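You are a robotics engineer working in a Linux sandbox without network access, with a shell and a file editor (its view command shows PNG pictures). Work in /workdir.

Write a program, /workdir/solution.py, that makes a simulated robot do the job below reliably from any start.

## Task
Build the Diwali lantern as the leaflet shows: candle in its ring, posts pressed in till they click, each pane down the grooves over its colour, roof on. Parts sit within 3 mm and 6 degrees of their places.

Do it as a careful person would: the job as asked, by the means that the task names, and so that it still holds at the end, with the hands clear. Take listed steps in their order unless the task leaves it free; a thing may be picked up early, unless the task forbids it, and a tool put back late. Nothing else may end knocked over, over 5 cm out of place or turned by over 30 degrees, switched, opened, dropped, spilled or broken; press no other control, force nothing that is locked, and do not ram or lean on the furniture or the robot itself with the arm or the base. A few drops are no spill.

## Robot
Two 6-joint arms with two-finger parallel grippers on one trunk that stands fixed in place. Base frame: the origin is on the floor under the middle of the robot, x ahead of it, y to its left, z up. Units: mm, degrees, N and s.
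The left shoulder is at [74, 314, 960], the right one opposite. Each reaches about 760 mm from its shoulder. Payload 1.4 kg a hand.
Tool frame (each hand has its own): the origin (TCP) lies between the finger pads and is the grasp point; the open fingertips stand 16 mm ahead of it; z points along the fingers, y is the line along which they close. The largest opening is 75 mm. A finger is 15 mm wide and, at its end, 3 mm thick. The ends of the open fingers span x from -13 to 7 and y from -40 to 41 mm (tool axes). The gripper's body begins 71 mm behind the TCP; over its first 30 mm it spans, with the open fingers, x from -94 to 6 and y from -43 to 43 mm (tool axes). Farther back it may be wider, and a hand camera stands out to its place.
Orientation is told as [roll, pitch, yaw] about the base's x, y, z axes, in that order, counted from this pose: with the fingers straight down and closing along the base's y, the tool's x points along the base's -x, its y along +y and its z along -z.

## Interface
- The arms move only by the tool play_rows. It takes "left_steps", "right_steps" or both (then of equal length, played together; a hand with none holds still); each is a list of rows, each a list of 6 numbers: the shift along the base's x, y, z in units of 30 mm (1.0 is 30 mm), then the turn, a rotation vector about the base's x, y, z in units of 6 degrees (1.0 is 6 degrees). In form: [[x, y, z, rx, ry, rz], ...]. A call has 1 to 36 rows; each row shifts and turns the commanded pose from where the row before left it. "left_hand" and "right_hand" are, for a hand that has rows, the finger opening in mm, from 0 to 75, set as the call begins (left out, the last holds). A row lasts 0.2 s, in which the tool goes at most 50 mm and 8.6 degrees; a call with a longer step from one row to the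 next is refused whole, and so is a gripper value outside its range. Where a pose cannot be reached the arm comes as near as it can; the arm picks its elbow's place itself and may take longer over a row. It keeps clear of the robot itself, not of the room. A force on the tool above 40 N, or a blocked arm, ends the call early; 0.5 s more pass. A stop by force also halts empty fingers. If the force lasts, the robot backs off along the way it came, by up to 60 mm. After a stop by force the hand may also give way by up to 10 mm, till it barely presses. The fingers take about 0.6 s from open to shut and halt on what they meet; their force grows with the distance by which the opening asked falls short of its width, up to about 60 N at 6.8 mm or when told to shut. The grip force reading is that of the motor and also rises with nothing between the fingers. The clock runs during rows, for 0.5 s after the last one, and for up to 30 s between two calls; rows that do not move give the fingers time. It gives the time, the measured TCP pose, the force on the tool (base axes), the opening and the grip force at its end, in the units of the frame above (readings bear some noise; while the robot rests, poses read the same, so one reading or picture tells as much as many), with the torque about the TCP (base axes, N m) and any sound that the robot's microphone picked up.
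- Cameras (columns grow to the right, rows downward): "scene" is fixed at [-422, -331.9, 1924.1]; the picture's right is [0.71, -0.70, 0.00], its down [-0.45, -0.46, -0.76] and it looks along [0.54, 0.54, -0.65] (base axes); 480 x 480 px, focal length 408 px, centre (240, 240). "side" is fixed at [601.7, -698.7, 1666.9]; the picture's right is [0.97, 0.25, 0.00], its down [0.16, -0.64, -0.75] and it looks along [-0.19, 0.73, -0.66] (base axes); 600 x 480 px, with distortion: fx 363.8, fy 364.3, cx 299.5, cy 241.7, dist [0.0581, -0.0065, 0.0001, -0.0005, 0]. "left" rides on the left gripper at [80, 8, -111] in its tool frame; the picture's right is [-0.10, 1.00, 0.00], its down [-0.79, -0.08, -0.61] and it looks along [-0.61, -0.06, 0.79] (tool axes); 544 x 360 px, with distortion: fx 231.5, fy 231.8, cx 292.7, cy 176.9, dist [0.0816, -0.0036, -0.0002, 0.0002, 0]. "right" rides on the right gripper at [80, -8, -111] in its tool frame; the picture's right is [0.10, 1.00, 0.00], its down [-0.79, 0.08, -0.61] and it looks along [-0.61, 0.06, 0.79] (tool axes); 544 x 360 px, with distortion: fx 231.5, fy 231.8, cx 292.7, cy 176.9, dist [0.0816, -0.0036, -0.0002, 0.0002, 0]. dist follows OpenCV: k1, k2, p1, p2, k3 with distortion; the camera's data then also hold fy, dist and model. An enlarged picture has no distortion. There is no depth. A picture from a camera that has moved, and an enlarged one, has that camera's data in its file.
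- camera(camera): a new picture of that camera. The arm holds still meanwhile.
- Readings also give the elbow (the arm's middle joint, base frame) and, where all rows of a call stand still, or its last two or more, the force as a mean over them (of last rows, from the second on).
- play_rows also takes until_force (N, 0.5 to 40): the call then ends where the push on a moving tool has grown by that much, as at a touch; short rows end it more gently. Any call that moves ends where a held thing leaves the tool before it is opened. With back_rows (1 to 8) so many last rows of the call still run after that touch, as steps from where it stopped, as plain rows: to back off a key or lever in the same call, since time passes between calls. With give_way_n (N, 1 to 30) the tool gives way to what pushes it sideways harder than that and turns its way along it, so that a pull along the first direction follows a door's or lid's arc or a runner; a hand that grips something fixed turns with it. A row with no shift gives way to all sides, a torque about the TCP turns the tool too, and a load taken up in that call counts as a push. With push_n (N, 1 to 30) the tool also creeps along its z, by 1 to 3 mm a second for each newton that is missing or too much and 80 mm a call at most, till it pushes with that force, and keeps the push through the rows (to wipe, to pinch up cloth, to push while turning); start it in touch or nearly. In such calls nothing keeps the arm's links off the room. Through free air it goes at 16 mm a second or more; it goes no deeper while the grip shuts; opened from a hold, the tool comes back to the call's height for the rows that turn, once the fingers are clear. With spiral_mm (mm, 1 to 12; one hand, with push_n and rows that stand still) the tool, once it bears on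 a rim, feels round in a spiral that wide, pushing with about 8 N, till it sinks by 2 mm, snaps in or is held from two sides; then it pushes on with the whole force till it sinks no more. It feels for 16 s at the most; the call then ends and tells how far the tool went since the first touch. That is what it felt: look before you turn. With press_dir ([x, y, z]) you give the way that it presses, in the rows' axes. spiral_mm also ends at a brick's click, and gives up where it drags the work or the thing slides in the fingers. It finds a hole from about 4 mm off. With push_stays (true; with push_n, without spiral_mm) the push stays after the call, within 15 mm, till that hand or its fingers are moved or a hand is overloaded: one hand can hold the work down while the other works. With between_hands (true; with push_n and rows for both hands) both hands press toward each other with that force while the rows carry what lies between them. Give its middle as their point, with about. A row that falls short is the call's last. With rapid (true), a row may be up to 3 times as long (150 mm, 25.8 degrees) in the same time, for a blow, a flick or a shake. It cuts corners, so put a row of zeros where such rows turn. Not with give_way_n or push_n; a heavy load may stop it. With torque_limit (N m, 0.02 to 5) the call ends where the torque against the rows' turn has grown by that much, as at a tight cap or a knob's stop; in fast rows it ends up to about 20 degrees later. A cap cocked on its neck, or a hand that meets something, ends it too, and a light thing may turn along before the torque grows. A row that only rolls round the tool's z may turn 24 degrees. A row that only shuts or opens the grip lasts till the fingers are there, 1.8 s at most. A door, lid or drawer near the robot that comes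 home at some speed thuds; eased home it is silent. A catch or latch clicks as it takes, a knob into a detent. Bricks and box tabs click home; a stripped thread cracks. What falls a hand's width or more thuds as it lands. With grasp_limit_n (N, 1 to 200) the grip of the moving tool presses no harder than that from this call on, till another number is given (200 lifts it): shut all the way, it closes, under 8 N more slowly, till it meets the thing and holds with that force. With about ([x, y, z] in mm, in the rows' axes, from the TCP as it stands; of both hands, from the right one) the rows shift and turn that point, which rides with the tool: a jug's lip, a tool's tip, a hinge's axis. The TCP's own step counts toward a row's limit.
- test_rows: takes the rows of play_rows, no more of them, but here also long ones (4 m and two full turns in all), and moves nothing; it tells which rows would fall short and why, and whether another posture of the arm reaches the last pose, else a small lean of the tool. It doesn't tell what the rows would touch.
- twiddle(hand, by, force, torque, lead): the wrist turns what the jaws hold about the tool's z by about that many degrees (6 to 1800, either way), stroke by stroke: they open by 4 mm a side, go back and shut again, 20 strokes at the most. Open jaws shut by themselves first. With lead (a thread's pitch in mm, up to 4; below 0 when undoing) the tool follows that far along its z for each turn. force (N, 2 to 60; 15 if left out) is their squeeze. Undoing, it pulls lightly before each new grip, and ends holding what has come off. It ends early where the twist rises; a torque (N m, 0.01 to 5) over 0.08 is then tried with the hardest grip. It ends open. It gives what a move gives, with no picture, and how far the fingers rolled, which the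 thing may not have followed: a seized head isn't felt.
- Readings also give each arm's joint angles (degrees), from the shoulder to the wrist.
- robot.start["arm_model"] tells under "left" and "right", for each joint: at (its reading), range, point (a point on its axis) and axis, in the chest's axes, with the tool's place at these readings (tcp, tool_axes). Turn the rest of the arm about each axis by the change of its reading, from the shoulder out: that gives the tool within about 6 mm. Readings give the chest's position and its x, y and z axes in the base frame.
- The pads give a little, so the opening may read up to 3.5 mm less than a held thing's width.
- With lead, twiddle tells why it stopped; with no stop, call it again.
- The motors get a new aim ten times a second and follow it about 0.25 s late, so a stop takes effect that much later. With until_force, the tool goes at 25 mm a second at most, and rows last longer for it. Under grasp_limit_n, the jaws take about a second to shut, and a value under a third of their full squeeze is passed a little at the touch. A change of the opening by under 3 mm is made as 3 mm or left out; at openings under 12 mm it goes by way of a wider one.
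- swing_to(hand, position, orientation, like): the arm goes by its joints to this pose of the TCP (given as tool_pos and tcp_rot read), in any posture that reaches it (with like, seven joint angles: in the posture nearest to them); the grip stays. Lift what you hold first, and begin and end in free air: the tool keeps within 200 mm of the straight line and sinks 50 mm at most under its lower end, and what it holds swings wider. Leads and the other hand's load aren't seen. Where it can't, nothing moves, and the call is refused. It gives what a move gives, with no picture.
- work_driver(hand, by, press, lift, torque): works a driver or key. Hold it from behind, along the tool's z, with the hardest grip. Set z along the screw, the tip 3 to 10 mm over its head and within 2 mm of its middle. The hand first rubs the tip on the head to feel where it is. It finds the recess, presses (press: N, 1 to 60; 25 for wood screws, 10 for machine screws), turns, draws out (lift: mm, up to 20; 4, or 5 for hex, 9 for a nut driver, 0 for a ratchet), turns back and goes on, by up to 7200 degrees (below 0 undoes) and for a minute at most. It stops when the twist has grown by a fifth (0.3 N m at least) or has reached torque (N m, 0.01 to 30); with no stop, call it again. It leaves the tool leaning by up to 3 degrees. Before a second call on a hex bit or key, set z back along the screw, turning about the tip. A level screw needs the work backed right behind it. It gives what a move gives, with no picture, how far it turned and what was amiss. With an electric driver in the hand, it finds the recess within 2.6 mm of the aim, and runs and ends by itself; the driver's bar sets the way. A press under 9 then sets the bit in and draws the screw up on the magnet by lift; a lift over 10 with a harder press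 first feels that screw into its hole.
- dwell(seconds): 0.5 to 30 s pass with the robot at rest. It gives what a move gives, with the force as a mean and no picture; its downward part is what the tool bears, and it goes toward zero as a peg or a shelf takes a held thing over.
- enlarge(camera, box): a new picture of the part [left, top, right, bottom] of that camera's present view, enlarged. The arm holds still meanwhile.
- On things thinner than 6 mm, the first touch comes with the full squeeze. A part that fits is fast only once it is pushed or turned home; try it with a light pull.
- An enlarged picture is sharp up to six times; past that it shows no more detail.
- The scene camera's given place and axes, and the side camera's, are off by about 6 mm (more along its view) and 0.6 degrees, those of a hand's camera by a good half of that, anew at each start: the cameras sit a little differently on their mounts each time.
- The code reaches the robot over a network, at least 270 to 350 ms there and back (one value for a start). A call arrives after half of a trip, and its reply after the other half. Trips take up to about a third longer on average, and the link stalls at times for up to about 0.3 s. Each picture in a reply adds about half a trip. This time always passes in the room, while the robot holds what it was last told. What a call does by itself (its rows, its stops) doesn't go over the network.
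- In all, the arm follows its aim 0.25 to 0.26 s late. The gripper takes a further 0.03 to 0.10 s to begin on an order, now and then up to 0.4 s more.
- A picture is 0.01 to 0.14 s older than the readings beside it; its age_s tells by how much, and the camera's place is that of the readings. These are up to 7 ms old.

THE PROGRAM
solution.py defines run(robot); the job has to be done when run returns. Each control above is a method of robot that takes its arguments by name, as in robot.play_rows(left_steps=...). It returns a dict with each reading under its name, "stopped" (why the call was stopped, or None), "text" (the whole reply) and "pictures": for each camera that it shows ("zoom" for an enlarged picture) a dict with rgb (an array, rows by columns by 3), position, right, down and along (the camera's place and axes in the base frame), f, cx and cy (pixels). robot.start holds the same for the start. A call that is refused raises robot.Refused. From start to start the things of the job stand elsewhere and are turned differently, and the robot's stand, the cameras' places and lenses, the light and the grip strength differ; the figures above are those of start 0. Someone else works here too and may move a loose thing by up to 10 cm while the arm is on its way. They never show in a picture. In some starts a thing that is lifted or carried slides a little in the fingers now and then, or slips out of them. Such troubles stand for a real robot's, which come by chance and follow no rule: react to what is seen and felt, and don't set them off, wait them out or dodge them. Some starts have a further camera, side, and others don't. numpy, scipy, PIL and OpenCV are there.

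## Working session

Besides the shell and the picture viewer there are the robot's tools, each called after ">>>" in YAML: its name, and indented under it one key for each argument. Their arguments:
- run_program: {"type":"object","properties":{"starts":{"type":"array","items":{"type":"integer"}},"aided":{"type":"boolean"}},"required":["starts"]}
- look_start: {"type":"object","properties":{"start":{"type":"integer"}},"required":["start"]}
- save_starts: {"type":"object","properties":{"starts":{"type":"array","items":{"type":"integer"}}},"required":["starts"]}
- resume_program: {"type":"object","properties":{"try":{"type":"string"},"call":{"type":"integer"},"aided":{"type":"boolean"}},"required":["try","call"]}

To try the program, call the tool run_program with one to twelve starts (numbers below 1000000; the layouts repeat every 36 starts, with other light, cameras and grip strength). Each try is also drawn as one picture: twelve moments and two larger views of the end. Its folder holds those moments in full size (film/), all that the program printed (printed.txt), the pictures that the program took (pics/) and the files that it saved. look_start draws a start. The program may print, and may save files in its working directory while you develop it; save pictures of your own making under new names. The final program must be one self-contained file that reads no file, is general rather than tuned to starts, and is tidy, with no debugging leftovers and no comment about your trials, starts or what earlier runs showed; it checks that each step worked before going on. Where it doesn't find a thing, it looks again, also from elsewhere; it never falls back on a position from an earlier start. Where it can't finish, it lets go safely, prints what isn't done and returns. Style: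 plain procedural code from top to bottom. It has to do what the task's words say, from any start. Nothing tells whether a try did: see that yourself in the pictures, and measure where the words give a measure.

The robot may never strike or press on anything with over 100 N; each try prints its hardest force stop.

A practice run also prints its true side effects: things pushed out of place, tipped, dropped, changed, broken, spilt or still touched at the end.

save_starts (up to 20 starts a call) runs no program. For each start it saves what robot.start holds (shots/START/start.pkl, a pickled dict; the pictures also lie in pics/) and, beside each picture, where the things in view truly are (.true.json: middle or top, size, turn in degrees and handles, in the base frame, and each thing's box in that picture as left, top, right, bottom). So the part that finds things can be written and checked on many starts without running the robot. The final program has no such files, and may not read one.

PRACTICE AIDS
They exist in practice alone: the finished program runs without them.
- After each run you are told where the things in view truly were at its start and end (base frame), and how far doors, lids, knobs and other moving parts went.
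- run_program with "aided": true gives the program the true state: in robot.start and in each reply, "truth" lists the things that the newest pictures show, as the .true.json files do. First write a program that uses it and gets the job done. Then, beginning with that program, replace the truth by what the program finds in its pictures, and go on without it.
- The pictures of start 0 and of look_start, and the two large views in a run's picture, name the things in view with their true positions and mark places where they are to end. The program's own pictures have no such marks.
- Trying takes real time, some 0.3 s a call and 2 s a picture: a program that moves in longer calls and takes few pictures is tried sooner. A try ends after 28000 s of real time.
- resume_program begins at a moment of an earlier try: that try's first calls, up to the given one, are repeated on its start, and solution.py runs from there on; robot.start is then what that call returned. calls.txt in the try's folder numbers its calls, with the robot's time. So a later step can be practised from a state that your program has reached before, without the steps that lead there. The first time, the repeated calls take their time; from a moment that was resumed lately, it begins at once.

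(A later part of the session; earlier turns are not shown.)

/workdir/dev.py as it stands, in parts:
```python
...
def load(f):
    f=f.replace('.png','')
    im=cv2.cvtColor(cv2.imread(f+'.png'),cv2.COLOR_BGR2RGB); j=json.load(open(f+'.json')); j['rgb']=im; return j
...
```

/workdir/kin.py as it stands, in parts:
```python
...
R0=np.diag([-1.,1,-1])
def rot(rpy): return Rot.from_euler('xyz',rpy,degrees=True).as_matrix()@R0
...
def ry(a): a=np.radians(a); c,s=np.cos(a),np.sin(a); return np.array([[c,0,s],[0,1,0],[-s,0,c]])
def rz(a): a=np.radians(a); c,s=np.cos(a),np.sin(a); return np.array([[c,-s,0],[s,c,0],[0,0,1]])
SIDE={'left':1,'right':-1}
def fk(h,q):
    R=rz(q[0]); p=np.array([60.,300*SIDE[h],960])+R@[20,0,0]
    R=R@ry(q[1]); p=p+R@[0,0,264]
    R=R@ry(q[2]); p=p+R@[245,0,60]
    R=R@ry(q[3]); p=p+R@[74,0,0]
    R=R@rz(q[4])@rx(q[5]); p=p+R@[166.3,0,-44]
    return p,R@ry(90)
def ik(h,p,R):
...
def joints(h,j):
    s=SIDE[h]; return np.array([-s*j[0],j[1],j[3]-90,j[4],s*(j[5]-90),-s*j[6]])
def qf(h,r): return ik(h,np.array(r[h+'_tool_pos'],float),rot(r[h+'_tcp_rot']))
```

View /workdir/v/a.png

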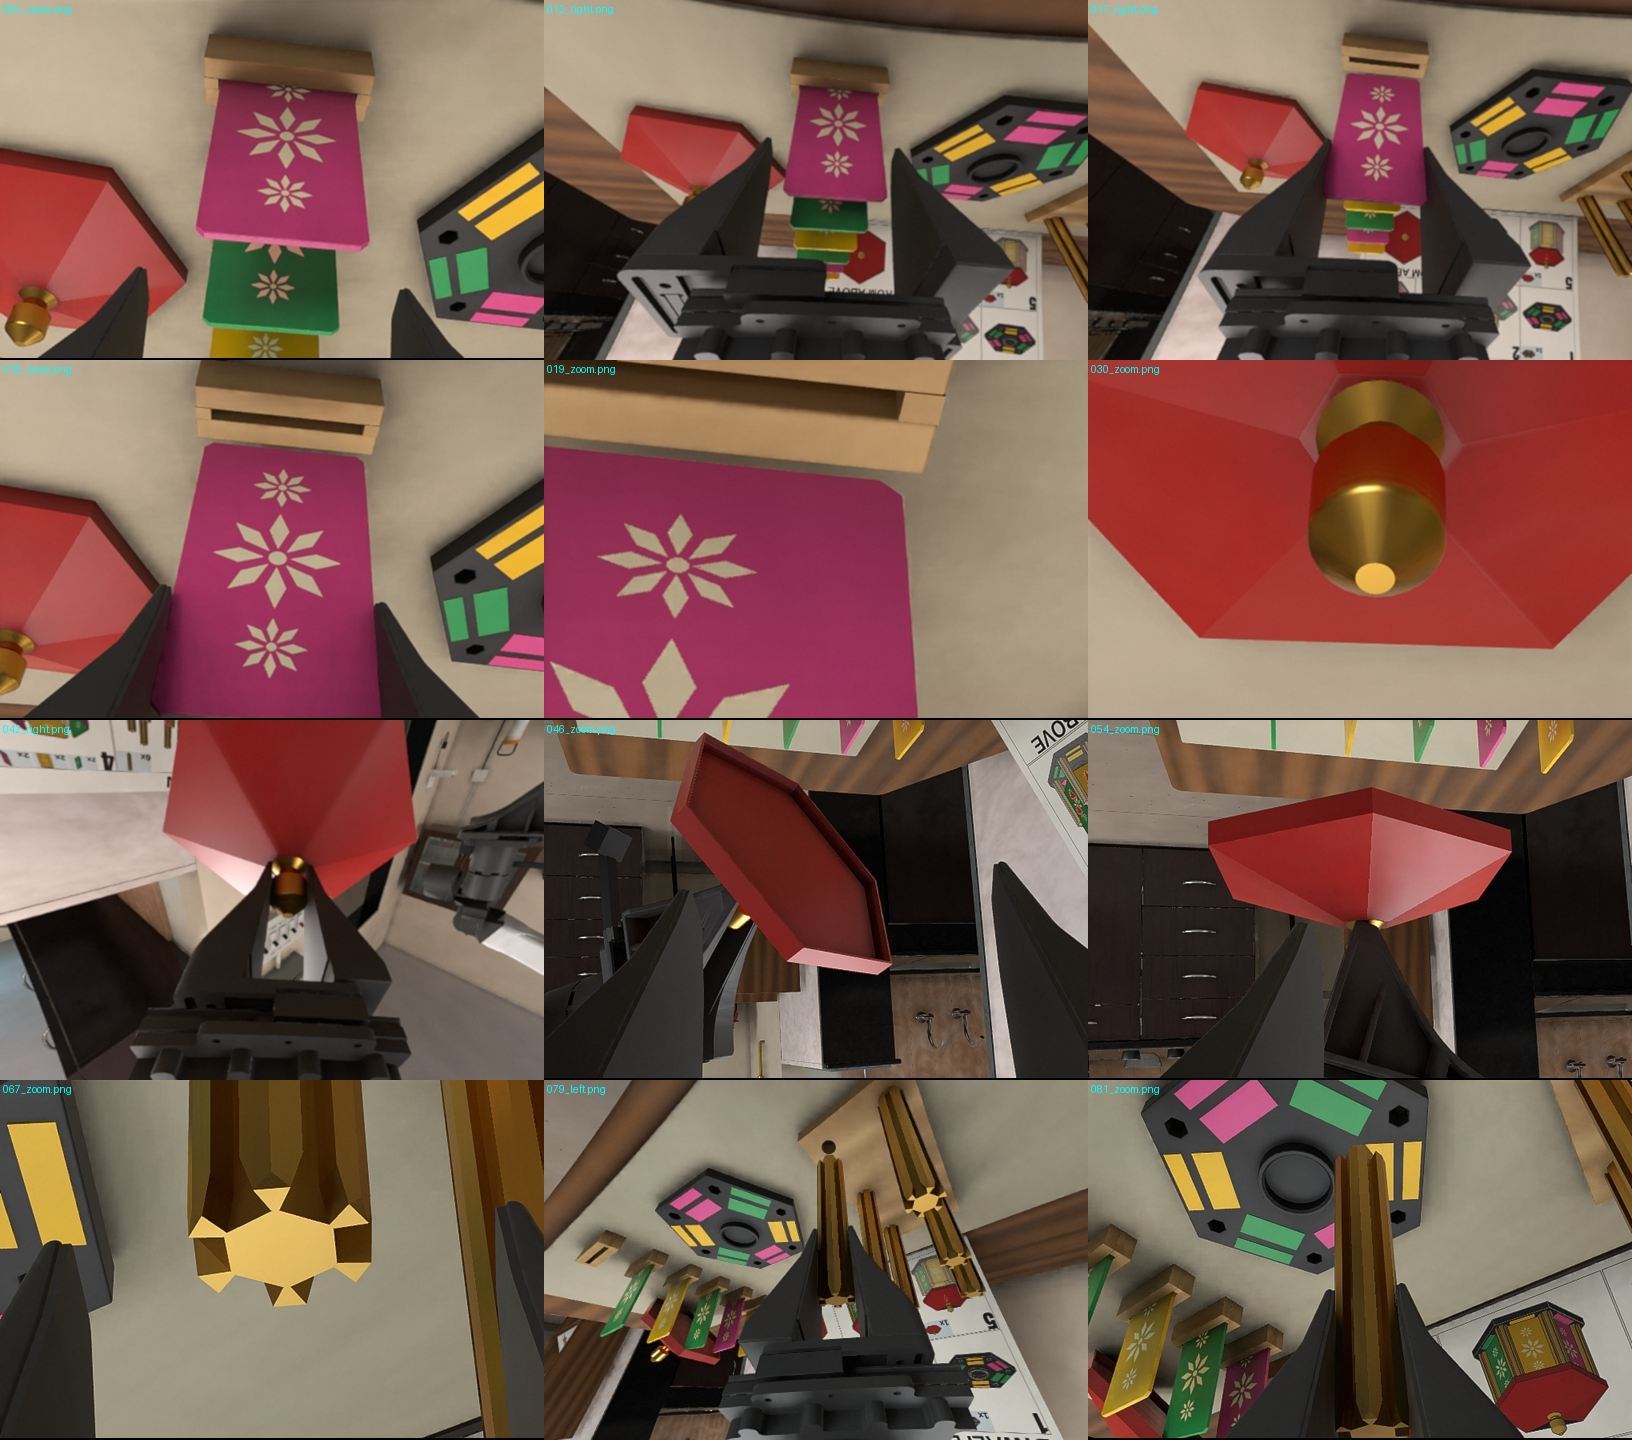

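```bash
cd /workdir && cat > t12.py <<'E'
import pickle,numpy as np,glob
from kin import *
def jac(h,q):
    p,R=fk(h,q); J=np.zeros((6,6))
    for i in range(6):
        d=np.zeros(6); d[i]=.01; p1,R1=fk(h,q+d)
        J[:3,i]=(p1-p)/.01; J[3:,i]=Rot.from_matrix(R1@R.T).as_rotvec(degrees=True)/.01
    return J
for d in sorted(glob.glob('runs/00[5-7]*/log.pkl')):
    L=pickle.load(open(d,'rb'))
    for h in SIDE:
        A=[];B=[]
        for l in L:
            if l.get('h')!=h or 'pic' in l or l.get('cmd') is None or 'r' not in l: continue
            r=l['r']
            if r['stopped']: break
            q=qf(h,r); c=ik(h,*l['cmd'])
            if c is None or q is None: continue
            J=jac(h,q); F=np.array(r[h+'_ft_force']); M=np.array(r[h+'_moment'])
            tau=J[:3].T@F*57.3/1000+J[3:].T@M
            A.append(c-q);B.append(tau)
        if len(A)<10: continue
        A=np.array(A);B=np.array(B); o=[]
        for j in range(6):
            k=np.polyfit(A[:,j],B[:,j],1); o.append('%.3f %.2f (%.2f) [%.2f %.2f]'%(k[0],k[1],np.std(B[:,j]-np.polyval(k,A[:,j])),*np.percentile(A[:,j],[10,90])))
        print(d[5:-8],h,len(A),' | '.join(o))
E
python3 t12.py
```

```text
005_start0 left 107 -0.381 0.07 (0.24) [-0.01 0.28] | -0.255 0.06 (0.27) [-0.12 0.33] | -0.201 0.18 (0.50) [-0.11 0.39] | -0.233 0.09 (0.34) [-0.53 0.19] | -0.005 0.00 (0.10) [-0.25 0.05] | -0.040 0.01 (0.03) [-0.07 0.17]
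005_start4 left 106 -0.034 -0.02 (0.30) [-0.58 -0.25] | -0.231 0.49 (0.50) [1.35 2.14] | 0.441 1.62 (0.71) [-4.03 -3.04] | -0.735 0.96 (0.56) [0.79 1.67] | -0.072 0.01 (0.10) [0.01 0.41] | -0.041 0.00 (0.04) [-0.21 0.19]
006_start0 left 23 -0.418 0.08 (0.14) [-0.12 0.41] | 0.121 0.13 (0.30) [-0.70 0.72] | -1.166 -0.19 (0.33) [-0.71 0.36] | 0.113 -0.00 (0.42) [-0.15 0.48] | 0.069 0.02 (0.08) [-0.56 0.47] | -0.045 0.02 (0.05) [-0.60 0.56]
006_start0 right 24 -0.440 0.00 (0.18) [-0.22 0.25] | 0.179 0.03 (0.23) [-0.80 0.87] | -0.829 -0.23 (0.29) [-1.13 0.45] | 0.779 -0.16 (0.28) [-0.30 0.89] | 0.034 -0.00 (0.07) [-0.43 0.46] | -0.040 -0.03 (0.03) [-0.47 0.52]
006_start19 left 24 -0.254 -0.07 (0.20) [-0.35 0.17] | 0.206 0.03 (0.17) [-0.53 0.60] | -0.746 0.06 (0.46) [-0.63 0.45] | -0.327 0.09 (0.40) [-0.47 0.29] | -0.070 -0.02 (0.10) [-0.41 0.36] | -0.002 -0.02 (0.05) [-0.64 0.46]
006_start19 right 23 -0.123 0.01 (0.19) [-0.34 0.30] | 0.001 0.01 (0.24) [-0.67 0.57] | -0.798 -0.05 (0.29) [-0.63 0.46] | 0.312 0.03 (0.34) [-0.30 0.59] | 0.012 0.01 (0.09) [-0.39 0.42] | -0.079 -0.02 (0.05) [-0.53 0.47]
006_start26 left 24 0.074 -0.03 (0.23) [-0.30 0.30] | 0.262 0.03 (0.19) [-0.91 0.80] | -0.632 -0.12 (0.50) [-0.85 0.78] | 0.509 -0.10 (0.50) [-0.53 0.46] | -0.005 -0.00 (0.10) [-0.48 0.45] | -0.013 -0.00 (0.08) [-0.34 0.42]
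006_start26 right 24 -0.245 0.02 (0.17) [-0.29 0.37] | 0.259 0.09 (0.25) [-0.71 0.64] | -1.167 0.19 (0.38) [-0.72 0.54] | 0.498 0.20 (0.43) [-0.40 0.42] | -0.001 0.01 (0.08) [-0.55 0.49] | -0.039 -0.02 (0.06) [-0.36 0.42]
006_start6 left 23 0.105 0.02 (0.20) [-0.35 0.25] | 0.088 0.07 (0.29) [-0.95 0.86] | -0.401 0.00 (0.45) [-1.06 0.68] | 0.467 0.04 (0.40) [-0.44 0.69] | -0.051 0.01 (0.07) [-0.35 0.42] | -0.024 -0.00 (0.04) [-0.52 0.27]
006_start6 right 24 -0.116 -0.01 (0.20) [-0.43 0.42] | 0.136 0.01 (0.19) [-0.72 0.63] | -0.250 -0.02 (0.48) [-0.62 0.51] | -0.245 0.05 (0.37) [-0.20 0.49] | 0.017 -0.02 (0.09) [-0.34 0.43] | 0.025 0.01 (0.06) [-0.49 0.50]
007_start6 left 12 0.048 0.05 (0.17) [-0.46 -0.11] | -0.168 0.22 (0.46) [-0.42 0.97] | -1.431 -0.08 (0.52) [-0.48 -0.00] | 0.182 0.25 (0.41) [-0.78 -0.29] | 0.144 -0.00 (0.07) [-0.18 0.27] | -0.077 0.02 (0.04) [-0.21 0.24]
007_start6 right 23 -0.036 -0.01 (0.13) [-0.24 0.33] | -0.503 -0.08 (0.54) [-1.03 0.55] | -0.892 0.14 (0.54) [-0.72 0.86] | -0.180 0.07 (0.41) [-0.79 0.75] | -0.136 -0.01 (0.07) [-0.34 0.16] | -0.093 0.00 (0.03) [-0.22 0.18]
```

```bash
cd /workdir && cat > lib2.py <<'E'
import pickle
LOG=[]
ARM={}
def begin(robot):
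    for h in SIDE:
        q=qf(h,robot.start)
        ARM[h]=dict(q=q,cmd=q.copy(),hi=np.array([.2,.5,.3,.3,.3,.3]),lo=-np.array([.2,.5,.4,.2,.3,.3]))
def play(robot,h,qs,tag='',**kw):
    a=ARM[h]; rows=[]; c=a['cmd']; p,R=fk(h,c)
    for q in qs:
        n=1
        while True:
            P=[fk(h,c+(q-c)*k/n) for k in range(n+1)]
            st=[np.r_[(P[k+1][0]-P[k][0])/30,Rot.from_matrix(P[k+1][1]@P[k][1].T).as_rotvec(degrees=True)/6] for k in range(n)]
            if max(max(np.linalg.norm(s[:3])/1.3,np.linalg.norm(s[3:])/1.3) for s in st)<1: break
            n+=1
        rows+=[s.tolist() for s in st]; c=q
    for i in range(0,len(rows),36):
        r=robot.play_rows(**{h+'_steps':rows[i:i+36]},**kw)
        if r['stopped']: print('stop',tag,r['stopped']); break
    a['q']=qf(h,r); a['cmd']=a['q'].copy() if r['stopped'] else c.copy()
    LOG.append(dict(tag=tag,h=h,c=a['cmd'].copy(),q=a['q'].copy(),r={k:v for k,v in r.items() if k not in('pictures',)}))
    return r
def step(robot,h,qt,tag='',gain=1.,rows=1):
    a=ARM[h]; q0=a['q'].copy(); d=qt-q0; lag=a['cmd']-q0
    new=np.where(d>.02,np.maximum(a['hi'],lag),np.where(d<-.02,np.minimum(a['lo'],lag),lag))
    c=q0+gain*d*(abs(d)>.02)+new
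    r=play(robot,h,[c]*rows,tag); lag=a['cmd']-a['q']; mv=a['q']-q0
    a['hi']=np.where((d>.02)&(mv>.03),lag,a['hi']); a['lo']=np.where((d<-.02)&(mv<-.03),lag,a['lo'])
    LOG[-1]['qt']=qt
    return r
def ori(psi,th): return rz(psi)@ry(-th)@R0
def jac(h,q):
    p,R=fk(h,q); J=np.zeros((6,6))
    for i in range(6):
        d=np.zeros(6); d[i]=.01; p1,R1=fk(h,q+d)
        J[:3,i]=(p1-p)/.01; J[3:,i]=Rot.from_matrix(R1@R.T).as_rotvec(degrees=True)/.01
    return J
E
cat kin.py lib2.py > solution.py && cat >> solution.py <<'E'
def run(robot):
  try:
    begin(robot); rng=np.random.default_rng(1)
    b=[t for t in robot.start['truth'] if 'base' in t['name']][0]['centre']
    pn=sorted([t['centre'] for t in robot.start['truth'] if 'pane' in t['name']])
    for h,ps in (('left',[((400,60,1000),-20,20),((470,20,980),-50,30)]),('right',[((380,-60,985),60,25)])):
        for p,psi,th in ps:
            p=np.array(p,float); R=ori(psi,th)
            play(robot,h,[ik(h,p+[0,0,25],R)],'far')
            for k in range(4):
                if k: p=p+np.r_[rng.normal(0,3/k,2),0]
                for i in range(4): step(robot,h,ik(h,p,R),'s%d_%d'%(k,i),rows=1+(k%2))
            for k in range(4):
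                p=p-[0,0,2]; step(robot,h,ik(h,p,R),'down%d'%k)
        if h=='left': play(robot,h,[ik(h,np.array([300,400,1000.]),ori(0,10))],'far')
    h='right'; p=np.array([pn[0][0]+60,pn[0][1]-330,800.]); R=ori(-20,20)
    play(robot,h,[ik(h,np.array([350,-300,1000.]),ori(0,10))],'far')
    h='left'; p=np.array([b[0]-20,b[1]+0,800.]); R=ori(-35,15)
    p=np.array([b[0],b[1],810.])
    play(robot,h,[ik(h,p+[0,0,170],R)],'far',left_hand=0)
    play(robot,h,[ik(h,p+[0,0,z],R) for z in (120,80,40,20,0)],'far')
    for z in range(0,-36,-6): step(robot,h,ik(h,p+[0,0,z],R),'app')
    c0=ARM[h]['cmd'].copy(); q0=ARM[h]['q'].copy()
    for z in (10,20,30,40,50,60,40,20,0):
        play(robot,h,[ik(h,fk(h,c0)[0]-[0,0,z],fk(h,c0)[1])]*3,'press%d'%z)
    play(robot,h,[ik(h,p+[0,0,z],R) for z in (0,60,170)],'far')
  finally:
    pickle.dump(LOG,open('log.pkl','wb'))
E
```

```text
(no output)
```

>>> run_program:
  starts: [6,19]
  aided: true

```text
start 6: the program crashed; ended at 82 s after 65 calls; force stops 0; side effects: none; picture: runs/008_start6/film.png
truly, at the start (base frame, mm): lantern base middle [428.0, -64.0, 764.0], turned -63.0 degrees; battery candle middle [369.0, 251.0, 784.0], turned 81.0 degrees; pink lantern pane middle [346.0, -236.0, 807.0], turned -90.0 degrees; yellow lantern pane middle [446.0, -236.0, 807.0], turned -90.0 degrees; green lantern pane middle [496.0, -236.0, 807.0], turned -90.0 degrees; pink lantern pane middle [546.0, -236.0, 807.0], turned -90.0 degrees; yellow lantern pane middle [596.0, -236.0, 807.0], turned -90.0 degrees; green lantern pane middle [396.0, -236.0, 807.0], turned -90.0 degrees; lantern roof middle [479.0, -376.0, 790.0], turned -66.0 degrees; lantern post middle [401.0, 99.0, 818.0], turned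 -90.0 degrees; lantern post middle [471.0, 99.0, 818.0], turned -90.0 degrees; lantern post middle [541.0, 99.0, 818.0], turned -90.0 degrees; lantern post middle [401.0, 159.0, 818.0], turned -90.0 degrees; lantern post middle [471.0, 159.0, 818.0], turned -90.0 degrees; lantern post middle [541.0, 159.0, 818.0], turned -90.0 degrees; teacloth middle [495.0, 433.0, 768.0], its own corners [[462.0, 418.0, 745.0], [531.0, 362.0, 746.0], [575.0, 502.0, 746.0], [405.0, 485.0, 746.0]], 29% lying open
truly, at the end (base frame, mm): lantern base middle [428.0, -64.0, 764.0], turned -63.0 degrees; battery candle middle [369.0, 251.0, 784.0], turned 81.0 degrees; pink lantern pane middle [346.0, -236.0, 807.0], turned -90.0 degrees; yellow lantern pane middle [446.0, -236.0, 807.0], turned -90.0 degrees; green lantern pane middle [496.0, -236.0, 807.0], turned -90.0 degrees; pink lantern pane middle [546.0, -236.0, 807.0], turned -90.0 degrees; yellow lantern pane middle [596.0, -236.0, 807.0], turned -90.0 degrees; green lantern pane middle [396.0, -236.0, 807.0], turned -90.0 degrees; lantern roof middle [479.0, -376.0, 790.0], turned -66.0 degrees; lantern post middle [401.0, 99.0, 818.0], turned -90.0 degrees; lantern post middle [471.0, 99.0, 818.0], turned -90.0 degrees; lantern post middle [541.0, 99.0, 818.0], turned -90.0 degrees; lantern post middle [401.0, 159.0, 818.0], turned -90.0 degrees; lantern post middle [471.0, 159.0, 818.0], turned -90.0 degrees; lantern post middle [541.0, 159.0, 818.0], turned -90.0 degrees; teacloth middle [495.0, 433.0, 768.0], its own corners [[462.0, 418.0, 745.0], [531.0, 362.0, 746.0], [575.0, 502.0, 746.0], [405.0, 485.0, 746.0]], 29% lying open
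Traceback (most recent call last):
  File "solution.py", line 87, in run
    play(robot,h,[ik(h,p+[0,0,170],R)],'far',left_hand=0)
    ~~~~^^^^^^^^^^^^^^^^^^^^^^^^^^^^^^^^^^^^^^^^^^^^^^^^^
  File "solution.py", line 42, in play
    P=[fk(h,c+(q-c)*k/n) for k in range(n+1)]
               ~^~
TypeError: unsupported operand type(s) for -: 'NoneType' and 'float'

start 19: the program ran to its end; ended at 114 s after 83 calls; force stops 0; side effects: none; picture: runs/008_start19/film.png
truly, at the start (base frame, mm): lantern base middle [322.0, -16.0, 764.0], turned 11.0 degrees; battery candle middle [351.0, 310.0, 784.0], turned -26.0 degrees; pink lantern pane middle [296.0, -186.0, 807.0], turned -90.0 degrees; yellow lantern pane middle [396.0, -186.0, 807.0], turned -90.0 degrees; green lantern pane middle [446.0, -186.0, 807.0], turned -90.0 degrees; pink lantern pane middle [496.0, -186.0, 807.0], turned -90.0 degrees; yellow lantern pane middle [546.0, -186.0, 807.0], turned -90.0 degrees; green lantern pane middle [346.0, -186.0, 807.0], turned -90.0 degrees; lantern roof middle [434.0, -346.0, 790.0], turned 164.0 degrees; lantern post middle [351.0, 149.0, 818.0], turned -90.0 degrees; lantern post middle [421.0, 149.0, 818.0], turned -90.0 degrees; lantern post middle [491.0, 149.0, 818.0], turned -90.0 degrees; lantern post middle [351.0, 209.0, 818.0], turned -90.0 degrees; lantern post middle [421.0, 209.0, 818.0], turned -90.0 degrees; lantern post middle [491.0, 209.0, 818.0], turned -90.0 degrees; teacloth middle [445.0, 483.0, 768.0], its own corners [[412.0, 468.0, 745.0], [481.0, 412.0, 746.0], [525.0, 552.0, 746.0], [355.0, 535.0, 746.0]], 29% lying open
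truly, at the end (base frame, mm): lantern base middle [322.0, -16.0, 764.0], turned 11.0 degrees; battery candle middle [351.0, 310.0, 784.0], turned -26.0 degrees; pink lantern pane middle [296.0, -186.0, 807.0], turned -90.0 degrees; yellow lantern pane middle [396.0, -186.0, 807.0], turned -90.0 degrees; green lantern pane middle [446.0, -186.0, 807.0], turned -90.0 degrees; pink lantern pane middle [496.0, -186.0, 807.0], turned -90.0 degrees; yellow lantern pane middle [546.0, -186.0, 807.0], turned -90.0 degrees; green lantern pane middle [346.0, -186.0, 807.0], turned -90.0 degrees; lantern roof middle [434.0, -346.0, 790.0], turned 164.0 degrees; lantern post middle [351.0, 149.0, 818.0], turned -90.0 degrees; lantern post middle [421.0, 149.0, 818.0], turned -90.0 degrees; lantern post middle [491.0, 149.0, 818.0], turned -90.0 degrees; lantern post middle [351.0, 209.0, 818.0], turned -90.0 degrees; lantern post middle [421.0, 209.0, 818.0], turned -90.0 degrees; lantern post middle [491.0, 209.0, 818.0], turned -90.0 degrees; cream parts board middle [421.0, -21.0, 759.0], turned -90.0 degrees
```

```bash
cd /workdir && cat > t13.py <<'E'
import pickle,sys,numpy as np
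from kin import *
np.set_printoptions(precision=2,suppress=True,linewidth=200)
exec(open('lib2.py').read())
for d in sys.argv[1:]:
    L=pickle.load(open(d+'/log.pkl','rb')); line=''
    for l in L:
        h=l['h']; r=l['r']
        if 'qt' in l and l['tag']!='app':
            pt,Rt=fk(h,l['qt']); p,R=fk(h,l['q']); tip=lambda p,R,Rt=Rt: p+R@Rt.T@[0,0,-92]
            e=tip(p,R)-tip(pt,Rt)
            if l['tag'].endswith('0'): print(line); line=h[0]+' '+l['tag']+' '
            line+='(%5.1f %5.1f %5.1f) '%tuple(e)
        elif l['tag'].startswith(('press','app')):
            if line: print(line); line=''
            J=jac(h,l['q']); F=np.array(r.get(h+'_mean force',r[h+'_ft_force'])); M=np.array(r[h+'_moment'])
            print(l['tag'],np.array(r[h+'_tool_pos']),'lag',l['c']-l['q'],'F',F,'tau',J[:3].T@F*57.3/1000+J[3:].T@M)
    print(line)
E
python3 t13.py runs/008_start6 runs/008_start19
```

```text
l s0_0 ( -2.0   2.9  -6.9) ( -0.4   0.1  -1.5) (  1.7  -1.0   2.4) (  1.8  -0.7   3.0) 
l s1_0 ( -0.8   0.4  -0.7) ( -1.5   0.1   0.2) (  1.2   0.4   1.9) (  0.5  -1.6   2.2) 
l s2_0 ( -0.6  -0.1   0.0) (  1.6  -0.8  -0.6) (  1.9  -0.0  -0.4) (  0.4   0.2   0.7) 
l s3_0 ( -2.9   1.3   0.0) (  0.0  -0.6  -0.5) (  1.3  -0.3  -0.8) (  1.1   0.6   0.5) 
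l down0 (  0.1  -0.6   1.4) ( -1.2   0.1   0.2) ( -0.1  -1.0   0.3) ( -1.4   0.4  -3.5) 
l s0_0 (  0.3   0.5   2.0) (  0.8  -1.3   3.0) (  0.8   0.0   1.7) ( -0.5   0.2   0.1) 
l s1_0 (  1.2  -0.9  -1.2) (  0.5   0.1  -0.4) ( -0.3  -1.0  -0.2) ( -0.4   0.3  -0.5) 
l s2_0 ( -0.1  -0.5  -1.5) (  1.4  -0.4   1.0) ( -2.1   1.5   0.1) ( -0.6   1.4  -1.6) 
l s3_0 (  0.7  -1.3  -0.4) ( -0.2  -0.6  -0.8) ( -0.4   0.6  -0.6) ( -0.1   0.5   1.3) 
l down0 (  0.9  -0.3   1.1) ( -0.3  -0.1  -1.6) ( -1.7   1.3  -3.4) (  1.3  -0.9   3.4) 
r s0_0 ( -4.8  -2.3  -3.2) ( -2.1  -1.1  -4.5) (  1.6   0.4   0.6) ( -1.0   2.0   1.3) 
r s1_0 (  2.0   1.0   3.0) (  0.9  -0.6  -2.3) ( -0.5   1.4   0.2) (  2.0   1.0   1.9) 
r s2_0 ( -0.4  -0.5   0.9) ( -0.3  -0.6  -2.2) (  0.8  -0.3  -2.3) ( -0.2  -0.1   0.3) 
r s3_0 ( -0.7  -0.5  -3.1) ( -2.2  -0.3  -1.3) ( -0.1  -0.3   0.3) ( -0.3   0.1   0.3) 
r down0 (  3.1   1.6   2.3) ( -1.0   0.4  -3.6) ( -1.1  -0.8   2.0) ( -0.5   0.4   1.6) 

l s0_0 ( -0.8   1.0  -1.9) (  0.1  -0.4   0.7) (  0.7   0.1  -0.9) ( -0.8   0.4   0.0) 
l s1_0 (  1.0   0.4  -0.5) ( -0.3   0.0   0.3) (  1.1  -0.9  -0.1) ( -0.9   0.1   0.2) 
l s2_0 ( -0.7   0.7   0.8) (  1.6   0.3  -0.5) (  0.2  -1.1  -0.4) (  0.5  -0.5  -0.5) 
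l s3_0 ( -1.5   2.6  -0.9) ( -1.0   0.6  -0.4) (  0.4  -0.1   0.2) ( -0.2  -0.8   0.9) 
l down0 (  0.2  -0.8   1.7) ( -0.2   0.2  -0.9) ( -0.5   0.1  -0.5) ( -0.1   0.2   1.0) 
l s0_0 (  0.5   0.6  -0.2) ( -0.1  -1.1  -1.3) (  1.6  -2.2   4.4) ( -0.3   0.4   0.8) 
l s1_0 (  1.0  -0.7  -2.5) (  0.1  -0.4  -2.4) ( -1.0   1.4  -0.4) ( -1.1   0.8   0.9) 
l s2_0 (  0.4  -1.0  -0.4) ( -0.2   0.1   0.0) (  0.7   0.2   2.1) (  1.5  -0.6   1.8) 
l s3_0 ( -0.3   0.5  -0.8) (  0.0   0.6  -0.4) ( -0.1   0.4  -0.5) ( -0.2   0.4  -0.4) 
l down0 (  0.2   0.1   1.3) ( -1.0  -0.2  -2.4) ( -1.3   1.2  -0.7) (  1.1  -0.9   1.1) 
r s0_0 ( -1.0   0.4  -0.7) (  0.7   0.1  -1.4) (  0.5  -0.2   0.0) ( -0.0  -1.0  -0.4) 
r s1_0 (  0.3  -0.1  -1.3) (  0.7  -0.2   0.3) (  0.5  -0.0   0.6) ( -0.6  -1.9  -0.2) 
r s2_0 ( -1.0   0.2   0.2) (  0.7   0.8   0.9) ( -1.3   0.3  -1.0) ( -1.6  -1.7  -0.5) 
r s3_0 ( -0.7   0.3  -0.1) (  0.6   1.0   0.1) ( -0.2   0.8  -0.2) (  0.0  -0.3   0.2) 
r down0 (  0.1  -0.4   2.2) (  0.7   1.7   1.4) ( -0.7  -0.2  -3.5) ( -0.3  -1.2  -1.7) 
app [321.7 -16.1 809.3] lag [0.13 0.61 0.14 0.05 0.29 0.35] F [-0.4  0.4  1. ] tau [-0.02 -0.33 -0.06  0.09 -0.01  0.  ]
app [321.4 -15.8 803.6] lag [ 0.13  0.54  0.17 -0.08  0.42  0.45] F [-1.5 -1.   2.2] tau [-0.72 -0.8  -0.42  0.03 -0.3  -0.09]
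app [322.2 -15.7 798.6] lag [ 0.14  0.68  0.09 -0.07  0.27  0.54] F [-0.3  0.   1.2] tau [-0.04 -0.44 -0.21  0.02 -0.04 -0.06]
app [322.  -15.7 791.7] lag [ 0.03  0.73 -0.09  0.13  0.17  0.24] F [ 0.  -0.1  0.4] tau [ 0.01 -0.13 -0.08  0.02 -0.   -0.04]
app [320.  -13.6 784. ] lag [ 0.05  0.36  0.1  -0.64  0.21 -0.15] F [-0.2  1.1 -0.2] tau [0.2  0.26 0.43 0.25 0.08 0.05]
app [322.1 -16.5 782. ] lag [ 0.13  0.64  0.13 -0.8  -0.03  0.42] F [-1.4  1.1  4.1] tau [-0.14 -1.26 -0.23  0.38 -0.08 -0.01]
press10 [322.1 -16.4 781.7] lag [ 0.12  1.89  0.57 -2.5  -0.03  0.41] F [-1.2   1.47  8.55] tau [ 0.02 -2.97 -1.18  0.33  0.01  0.02]
press20 [322.7 -16.  781.3] lag [ 0.02  3.16  0.97 -4.15 -0.    0.32] F [-2.87  3.44 13.01] tau [ 0.02 -4.24 -1.18  0.88  0.01  0.04]
press30 [322.4 -16.3 780.9] lag [ 0.08  4.48  1.27 -5.78 -0.02  0.37] F [-3.76  4.97 18.34] tau [ 0.14 -5.98 -1.69  1.23  0.03  0.07]
press40 [322.4 -16.3 780.4] lag [ 0.08  5.85  1.46 -7.32  0.03  0.18] F [-6.51  6.52 23.73] tau [-0.29 -7.64 -1.85  1.76 -0.09  0.02]
press50 [322.4 -16.3 780. ] lag [ 0.07  7.21  1.71 -9.02  0.06  0.17] F [-7.62  8.33 29.32] tau [-0.12 -9.45 -2.31  2.17 -0.06  0.01]
press60 [321.5 -15.  776.1] lag [  0.07   8.14   1.78 -10.55   0.04   0.02] F [-8.92  9.53 33.44] tau [ -0.26 -10.65  -2.42   2.58  -0.13   0.06]
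press40 [322.6 -16.2 780.6] lag [ 0.04  5.8   1.61 -7.51  0.12 -0.05] F [-5.72  6.11 24.06] tau [-0.17 -7.85 -2.18  1.63 -0.08  0.05]
press20 [322.8 -16.2 781.3] lag [ 0.02  3.06  1.16 -4.31  0.13 -0.07] F [-2.66  2.65 13.66] tau [-0.09 -4.64 -1.63  0.68 -0.04 -0.02]
press0 [323.  -16.2 782. ] lag [-0.01  0.52  0.36 -0.96  0.13 -0.09] F [-1.25  0.56  2.98] tau [-0.29 -0.97 -0.23  0.22 -0.1   0.03]
```

```bash
cd /workdir && cat > t14.py <<'E'
import pickle,sys,numpy as np
from kin import *
L=pickle.load(open(sys.argv[1]+'/log.pkl','rb')); prev=None
for l in L[int(sys.argv[2]):int(sys.argv[3])]:
    if prev is not None and prev['h']==l['h']:
        print('%-6s'%l['tag'],' | '.join('%5.2f %5.2f %5.2f'%(l['c'][j]-prev['c'][j],l['q'][j]-prev['q'][j],l['c'][j]-l['q'][j]) for j in range(6)))
    prev=l
E
python3 t14.py runs/008_start6 0 43
```

```text
s0_0   -0.26 -0.14 -0.39 | -1.96 -0.33 -0.69 |  8.24  7.65 -0.88 | -6.68 -6.35  0.32 |  0.41  0.49  0.34 | -0.35 -0.41 -0.30
s0_1   -0.13 -0.05 -0.46 | -0.19 -0.26 -0.62 | -1.18 -0.74 -1.33 |  0.52  0.19  0.66 | -0.71 -0.35 -0.02 |  0.65  0.49 -0.14
s0_2   -0.07 -0.16 -0.37 |  1.19  0.10  0.47 | -0.44 -0.97 -0.80 |  0.34  0.45  0.55 |  0.64  0.37  0.24 | -0.60 -0.12 -0.63
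s0_3    0.66  0.25  0.05 | -1.12 -0.11 -0.53 |  0.53  0.03 -0.30 | -0.34  0.03  0.19 | -0.36 -0.20  0.08 | -0.33 -0.52 -0.44
s1_0    0.22  0.25  0.02 | -0.08 -0.35 -0.25 |  0.73  1.29 -0.86 | -0.24 -0.52  0.47 |  0.00 -0.03  0.11 |  0.84  0.29  0.11
s1_1   -0.42 -0.11 -0.29 |  1.00  0.10  0.65 | -0.55 -0.36 -1.05 |  0.37  0.34  0.49 |  0.00 -0.09  0.20 |  0.25  0.45 -0.08
s1_2    0.39  0.18 -0.08 |  0.18  0.02  0.82 | -0.20 -0.35 -0.90 | -0.08 -0.04  0.45 |  0.14  0.14  0.20 | -0.55 -0.08 -0.55
s1_3   -0.30 -0.23 -0.15 |  0.16  0.12  0.86 |  0.20 -0.24 -0.47 |  0.00  0.12  0.32 | -0.16  0.01  0.02 | -0.11 -0.31 -0.35
s2_0   -0.05 -0.05 -0.14 |  0.45  0.78  0.53 | -0.62 -0.72 -0.37 |  0.21  0.53  0.01 |  0.00 -0.10  0.13 |  0.29  0.08 -0.14
s2_1    0.00 -0.04 -0.10 | -1.12 -0.16 -0.43 |  0.53  0.44 -0.28 | -0.48 -0.73  0.26 |  0.18  0.27  0.03 | -0.27 -0.09 -0.32
s2_2    0.07  0.12 -0.15 | -0.18  0.10 -0.70 |  0.09 -0.20  0.01 |  0.25  0.20  0.32 | -0.16 -0.03 -0.10 |  0.21  0.01 -0.12
s2_3   -0.07 -0.11 -0.11 | -0.27 -0.44 -0.53 |  0.29  0.40 -0.11 |  0.05 -0.05  0.43 | -0.13  0.03 -0.26 |  0.02  0.00 -0.10
s3_0    0.16  0.13 -0.08 |  1.35  0.08  0.74 | -0.54 -0.04 -0.61 |  0.15  0.52  0.06 | -0.20 -0.26 -0.20 |  0.14 -0.02  0.05
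s3_1    0.03 -0.06  0.01 |  0.21  0.61  0.34 | -0.24 -0.73 -0.11 | -0.37 -0.07 -0.25 |  0.29  0.07  0.02 |  0.16  0.25 -0.03
s3_2    0.09  0.21 -0.12 | -1.27 -0.15 -0.79 |  0.50  0.32  0.07 | -0.30 -0.40 -0.15 |  0.00 -0.08  0.10 | -0.37 -0.15 -0.25
s3_3   -0.13 -0.05 -0.20 | -0.25 -0.21 -0.83 |  0.18  0.01  0.24 |  0.30  0.14  0.00 |  0.07  0.20 -0.03 |  0.29  0.05 -0.02
down0  -0.08 -0.21 -0.06 | -0.13 -0.08 -0.88 |  0.74  0.37  0.61 | -0.71 -0.29 -0.42 | -0.30  0.00 -0.33 |  0.00 -0.01 -0.01
down1   0.13  0.27 -0.20 | -0.12 -0.06 -0.94 |  0.95  0.78  0.78 | -0.75 -0.43 -0.74 | -0.13 -0.51  0.04 |  0.03  0.04 -0.02
down2  -0.14 -0.24 -0.10 | -0.13 -0.32 -0.75 |  0.73  0.96  0.56 | -0.81 -1.07 -0.48 |  0.38  0.36  0.06 |  0.00 -0.09  0.07
down3   0.10  0.06 -0.06 |  1.21 -0.05  0.50 |  0.33  1.33 -0.45 | -0.23 -0.87  0.16 |  0.00 -0.02  0.08 |  0.07  0.01  0.13
far     2.80  2.44  0.29 | 10.85 10.51  0.84 | -18.26 -18.15 -0.55 | -2.55 -2.27 -0.12 | -13.79 -13.50 -0.21 | 29.54 29.56  0.10
s0_0    0.29  0.31  0.27 | -2.16 -0.54 -0.78 |  7.59  6.99  0.05 | -6.75 -6.30 -0.57 | -0.21 -0.13 -0.30 |  0.10  0.12  0.09
s0_1   -0.40 -0.10 -0.03 | -0.03 -0.37 -0.44 |  0.50  0.52  0.03 | -0.45 -0.64 -0.38 | -0.09 -0.13 -0.25 |  0.00  0.10 -0.01
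s0_2    0.37  0.09  0.26 |  1.12  0.04  0.63 |  0.00  0.17 -0.14 |  0.57 -0.03  0.22 |  0.36  0.11 -0.00 | -0.36 -0.07 -0.30
s0_3    0.00  0.06  0.19 |  0.30  0.05  0.88 | -0.19  0.21 -0.54 |  0.22 -0.01  0.45 | -0.31 -0.17 -0.14 | -0.05 -0.25 -0.10
s1_0    0.00 -0.07  0.27 | -1.72 -0.08 -0.76 |  1.19  0.40  0.26 | -0.97 -0.28 -0.24 |  0.21  0.25 -0.18 |  0.46  0.12  0.24
s1_1    0.07  0.09  0.24 | -0.32 -0.24 -0.84 |  0.22  0.20  0.28 |  0.38  0.07  0.08 | -0.18 -0.09 -0.27 |  0.15 -0.00  0.40
s1_2   -0.29 -0.13  0.08 | -0.08  0.02 -0.94 |  0.03 -0.09  0.40 |  0.07  0.10  0.05 | -0.09 -0.13 -0.23 |  0.16  0.24  0.32
s1_3    0.27  0.14  0.21 | -0.10 -0.06 -0.98 |  0.12  0.14  0.38 | -0.31  0.03 -0.29 |  0.09  0.01 -0.15 | -0.50 -0.12 -0.05
s2_0    0.06  0.03  0.24 |  1.89  0.21  0.70 | -0.62 -0.11 -0.13 |  0.00 -0.08 -0.21 |  0.00 -0.06 -0.08 |  0.50  0.12  0.32
s2_1    0.02  0.03  0.24 | -1.86 -0.33 -0.84 |  0.00  0.08 -0.21 |  0.34 -0.22  0.35 |  0.06  0.17 -0.20 |  0.00 -0.05  0.37
s2_2    0.00 -0.06  0.29 |  1.68  0.03  0.81 | -0.10 -0.07 -0.24 |  0.30  0.77 -0.11 | -0.14  0.02 -0.36 |  0.05  0.06  0.36
s2_3    0.05  0.14  0.20 |  0.11  0.38  0.54 | -0.03 -0.21 -0.05 | -0.59 -0.13 -0.57 | -0.13 -0.12 -0.37 |  0.00  0.04  0.32
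s3_0   -0.15 -0.01  0.06 | -1.72 -0.23 -0.94 |  0.73  0.27  0.40 | -0.37 -0.59 -0.35 | -0.04 -0.30 -0.11 |  0.00  0.17  0.15
s3_1   -0.02  0.03  0.02 | -0.11  0.03 -1.08 |  0.02 -0.03  0.45 |  0.46  0.22 -0.11 |  0.26 -0.06  0.20 | -0.37  0.06 -0.28
s3_2   -0.05 -0.09  0.07 | -0.14 -0.07 -1.15 |  0.05  0.02  0.48 |  0.00  0.13 -0.24 |  0.31  0.48  0.03 | -0.23 -0.24 -0.26
s3_3    0.18  0.05  0.20 | -0.07 -0.34 -0.88 |  0.03  0.20  0.31 | -0.23 -0.17 -0.30 | -0.31 -0.00 -0.28 |  0.00 -0.18 -0.08
down0   0.00 -0.08  0.28 |  1.63  0.07  0.69 |  0.39  0.43  0.26 | -0.44 -0.61 -0.13 | -0.17  0.01 -0.46 |  0.64  0.26  0.29
down1   0.08  0.14  0.22 |  0.08  0.38  0.39 |  0.50  0.34  0.43 | -0.33 -0.23 -0.23 | -0.18 -0.25 -0.39 | -0.63 -0.33 -0.00
down2  -0.21 -0.06  0.07 | -1.62 -0.20 -1.03 |  0.71  1.09  0.05 | -0.59 -0.59 -0.24 |  0.48  0.06  0.04 |  0.56  0.43  0.13
down3   0.00 -0.05  0.11 | -0.20 -0.55 -0.68 |  0.16  0.10  0.10 | -0.48 -0.61 -0.11 |  0.00  0.05 -0.01 | -0.30 -0.03 -0.14
far    53.96 53.75  0.32 | -34.17 -34.04 -0.81 | 35.35 34.49  0.97 | 19.56 19.52 -0.06 |  4.95  4.90  0.03 |  5.95  5.78  0.03
```

```bash
cd /workdir && cat > t14.py <<'E'
import pickle,sys,numpy as np
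from kin import *
np.set_printoptions(precision=3,suppress=True,linewidth=200)
L=pickle.load(open(sys.argv[1]+'/log.pkl','rb')); prev=None
D=[];E=[]
for l in L:
    h=l['h']; l['j']=joints(h,l['r'][h+'_joint angles']); D.append(l['q']-l['j']); p,R=fk(h,l['j'])
    E.append(np.r_[np.array(l['r'][h+'_tool_pos'])-p,Rot.from_matrix(rot(l['r'][h+'_tcp_rot'])@R.T).as_rotvec(degrees=True)])
print(np.mean(D[:42],0),np.std(D[:42],0)); print(np.mean(E[:42],0),np.std(E[:42],0))
for l in L[int(sys.argv[2]):int(sys.argv[3])]:
    if prev is not None and prev['h']==l['h']:
        print('%-6s'%l['tag'],' | '.join('%5.2f %4.1f %5.2f'%(l['c'][j]-prev['c'][j],l['j'][j]-prev['j'][j],l['c'][j]-l['j'][j]) for j in range(6)))
    prev=l
print(L[3]['r']['text'])
E
python3 t14.py runs/008_start6 0 21
```

```text
[ 0.006  0.002 -0.008 -0.001  0.005  0.007] [0.031 0.045 0.078 0.069 0.041 0.042]
[ 0.065  0.036  0.034  0.003 -0.011  0.003] [0.2   0.234 0.316 0.047 0.06  0.053]
s0_0   -0.26 -0.1 -0.36 | -1.96 -0.4 -0.62 |  8.24  7.6 -0.88 | -6.68 -6.4  0.39 |  0.41  0.4  0.35 | -0.35 -0.3 -0.34
s0_1   -0.13  0.0 -0.49 | -0.19 -0.2 -0.61 | -1.18 -0.7 -1.36 |  0.52  0.2  0.72 | -0.71 -0.3 -0.06 |  0.65  0.4 -0.09
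s0_2   -0.07 -0.2 -0.36 |  1.19  0.1  0.48 | -0.44 -0.9 -0.90 |  0.34  0.4  0.65 |  0.64  0.4  0.18 | -0.60 -0.1 -0.59
s0_3    0.66  0.2  0.10 | -1.12 -0.1 -0.53 |  0.53  0.0 -0.38 | -0.34  0.1  0.22 | -0.36 -0.2  0.02 | -0.33 -0.5 -0.42
s1_0    0.22  0.3  0.02 | -0.08 -0.3 -0.31 |  0.73  1.1 -0.74 | -0.24 -0.4  0.37 |  0.00 -0.1  0.12 |  0.84  0.4  0.02
s1_1   -0.42 -0.1 -0.30 |  1.00  0.0  0.69 | -0.55 -0.2 -1.10 |  0.37  0.2  0.54 |  0.00  0.0  0.12 |  0.25  0.3 -0.03
s1_2    0.39  0.2 -0.11 |  0.18  0.1  0.77 | -0.20 -0.5 -0.80 | -0.08  0.1  0.35 |  0.14  0.0  0.26 | -0.55  0.0 -0.57
s1_3   -0.30 -0.3 -0.12 |  0.16  0.0  0.94 |  0.20  0.1 -0.70 |  0.00 -0.1  0.45 | -0.16  0.1  0.00 | -0.11 -0.3 -0.39
s2_0   -0.05  0.0 -0.16 |  0.45  0.9  0.48 | -0.62 -1.0 -0.32 |  0.21  0.7 -0.03 |  0.00 -0.1  0.10 |  0.29  0.0 -0.10
s2_1    0.00 -0.1 -0.06 | -1.12 -0.2 -0.43 |  0.53  0.4 -0.18 | -0.48 -0.7  0.19 |  0.18  0.3 -0.02 | -0.27  0.0 -0.37
s2_2    0.07  0.1 -0.09 | -0.18  0.0 -0.61 |  0.09  0.0 -0.10 |  0.25  0.0  0.44 | -0.16 -0.1 -0.09 |  0.21  0.0 -0.16
s2_3   -0.07  0.0 -0.16 | -0.27 -0.4 -0.48 |  0.29  0.3 -0.11 |  0.05  0.0  0.50 | -0.13  0.0 -0.22 |  0.02  0.0 -0.14
s3_0    0.16  0.1 -0.10 |  1.35  0.1  0.76 | -0.54  0.0 -0.65 |  0.15  0.5  0.15 | -0.20 -0.2 -0.22 |  0.14  0.0  0.00
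s3_1    0.03 -0.1  0.03 |  0.21  0.6  0.37 | -0.24 -0.8 -0.09 | -0.37  0.0 -0.22 |  0.29  0.0  0.07 |  0.16  0.2 -0.04
s3_2    0.09  0.2 -0.08 | -1.27 -0.1 -0.80 |  0.50  0.3  0.11 | -0.30 -0.3 -0.23 |  0.00  0.0  0.07 | -0.37 -0.2 -0.21
s3_3   -0.13  0.0 -0.21 | -0.25 -0.2 -0.85 |  0.18  0.1  0.19 |  0.30  0.1 -0.02 |  0.07  0.1  0.04 |  0.29  0.1 -0.03
down0  -0.08 -0.2 -0.09 | -0.13 -0.1 -0.87 |  0.74  0.3  0.63 | -0.71 -0.3 -0.43 | -0.30  0.1 -0.36 |  0.00 -0.1  0.07
down1   0.13  0.2 -0.15 | -0.12  0.0 -1.00 |  0.95  0.8  0.78 | -0.75 -0.4 -0.78 | -0.13 -0.5  0.00 |  0.03  0.1  0.00
down2  -0.14 -0.2 -0.09 | -0.13 -0.4 -0.73 |  0.73  1.0  0.51 | -0.81 -1.1 -0.50 |  0.38  0.3  0.08 |  0.00 -0.1  0.10
down3   0.10  0.1 -0.09 |  1.21  0.0  0.48 |  0.33  1.2 -0.37 | -0.23 -0.8  0.07 |  0.00  0.0  0.08 |  0.07  0.1  0.07
time_s: 6.4
left_tool_pos: [401.0, 59.1, 1002.4]
left_tcp_rot: [0.1, -20.4, -20.4]
left_ft_force: [-1.6, 1.4, -0.8]
left_moment: [0.03, -0.02, -0.03]
left_grip_width: 75.0
left_grasp_force: 0.2
left_joint angles: [35.9, 24.1, 0.0, 70.1, 66.1, 95.5, 14.6]
left_elbow: [163.0, 224.9, 1200.8]
right_tool_pos: [242.0, -489.8, 972.9]
right_tcp_rot: [-0.5, 0.2, -0.1]
right_ft_force: [-0.3, -0.3, -0.5]
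right_moment: [0.01, -0.03, 0.0]
right_grip_width: 75.0
right_grasp_force: 0.1
right_joint angles: [-39.8, 4.9, 0.0, 101.2, 73.7, 90.5, -39.7]
right_elbow: [93.0, -326.9, 1222.9]
left joints allow a turn about the tool's z of: [140.0, -100.0]
chest position: [0.0, -0.0, 960.1]
chest axes: [[1.0, 0.0, 0.0], [0.0, 1.0, 0.0], [0.0, 0.0, 1.0]]
```

```bash
cd /workdir && cat kin.py lib2.py > solution.py && cat >> solution.py <<'E'
def approach(robot,h,p,R,L,H,n,tag,hold):
    qt=ik(h,p,R); v=qt-ik(h,p+[0,0,H],R); sg=np.where(v<-.01,-1,1); small=abs(v)<1.
    if L is None: L=sg*np.array([.2,.5,.3,.3,.3,.3])
    v2=np.where(small,0,v); A=qt-2*v2-sg*small*np.array([1.2,2,2,1.6,1.6,1.6]); B=qt-v2
    qs=[A,A]+[A+(B-A)*k/2 for k in (1,2)]+[B+v2*k/n for k in range(1,n+1)]+[qt]*hold
    play(robot,h,[q+L for q in qs],tag); LOG[-1]['qt']=qt
    return ARM[h]['cmd']-ARM[h]['q']
def run(robot):
  try:
    begin(robot); rng=np.random.default_rng(1)
    for h,ps in (('left',[((400,60,1000),-20,20),((470,20,980),-50,30)]),('right',[((380,-60,985),60,25)])):
        for p,psi,th in ps:
            p=np.array(p,float); R=ori(psi,th)
            play(robot,h,[ik(h,p+[0,0,25],R)],'far')
            for H,n,hold in ((12,1,0),(12,3,0),(12,6,0),(8,2,2)):
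                L=None
                for i in range(6):
                    p1=p+(np.r_[rng.normal(0,1.5,2),0] if i>2 else 0)-[0,0,6*(i==5)]
                    L=approach(robot,h,p1,R,L,H,n,'H%dn%d_%d'%(H,n,i),hold)
        if h=='left': play(robot,h,[ik(h,np.array([300,400,1000.]),ori(0,10))],'far')
  finally:
    pickle.dump(LOG,open('log.pkl','wb'))
E
```

```text
(no output)
```

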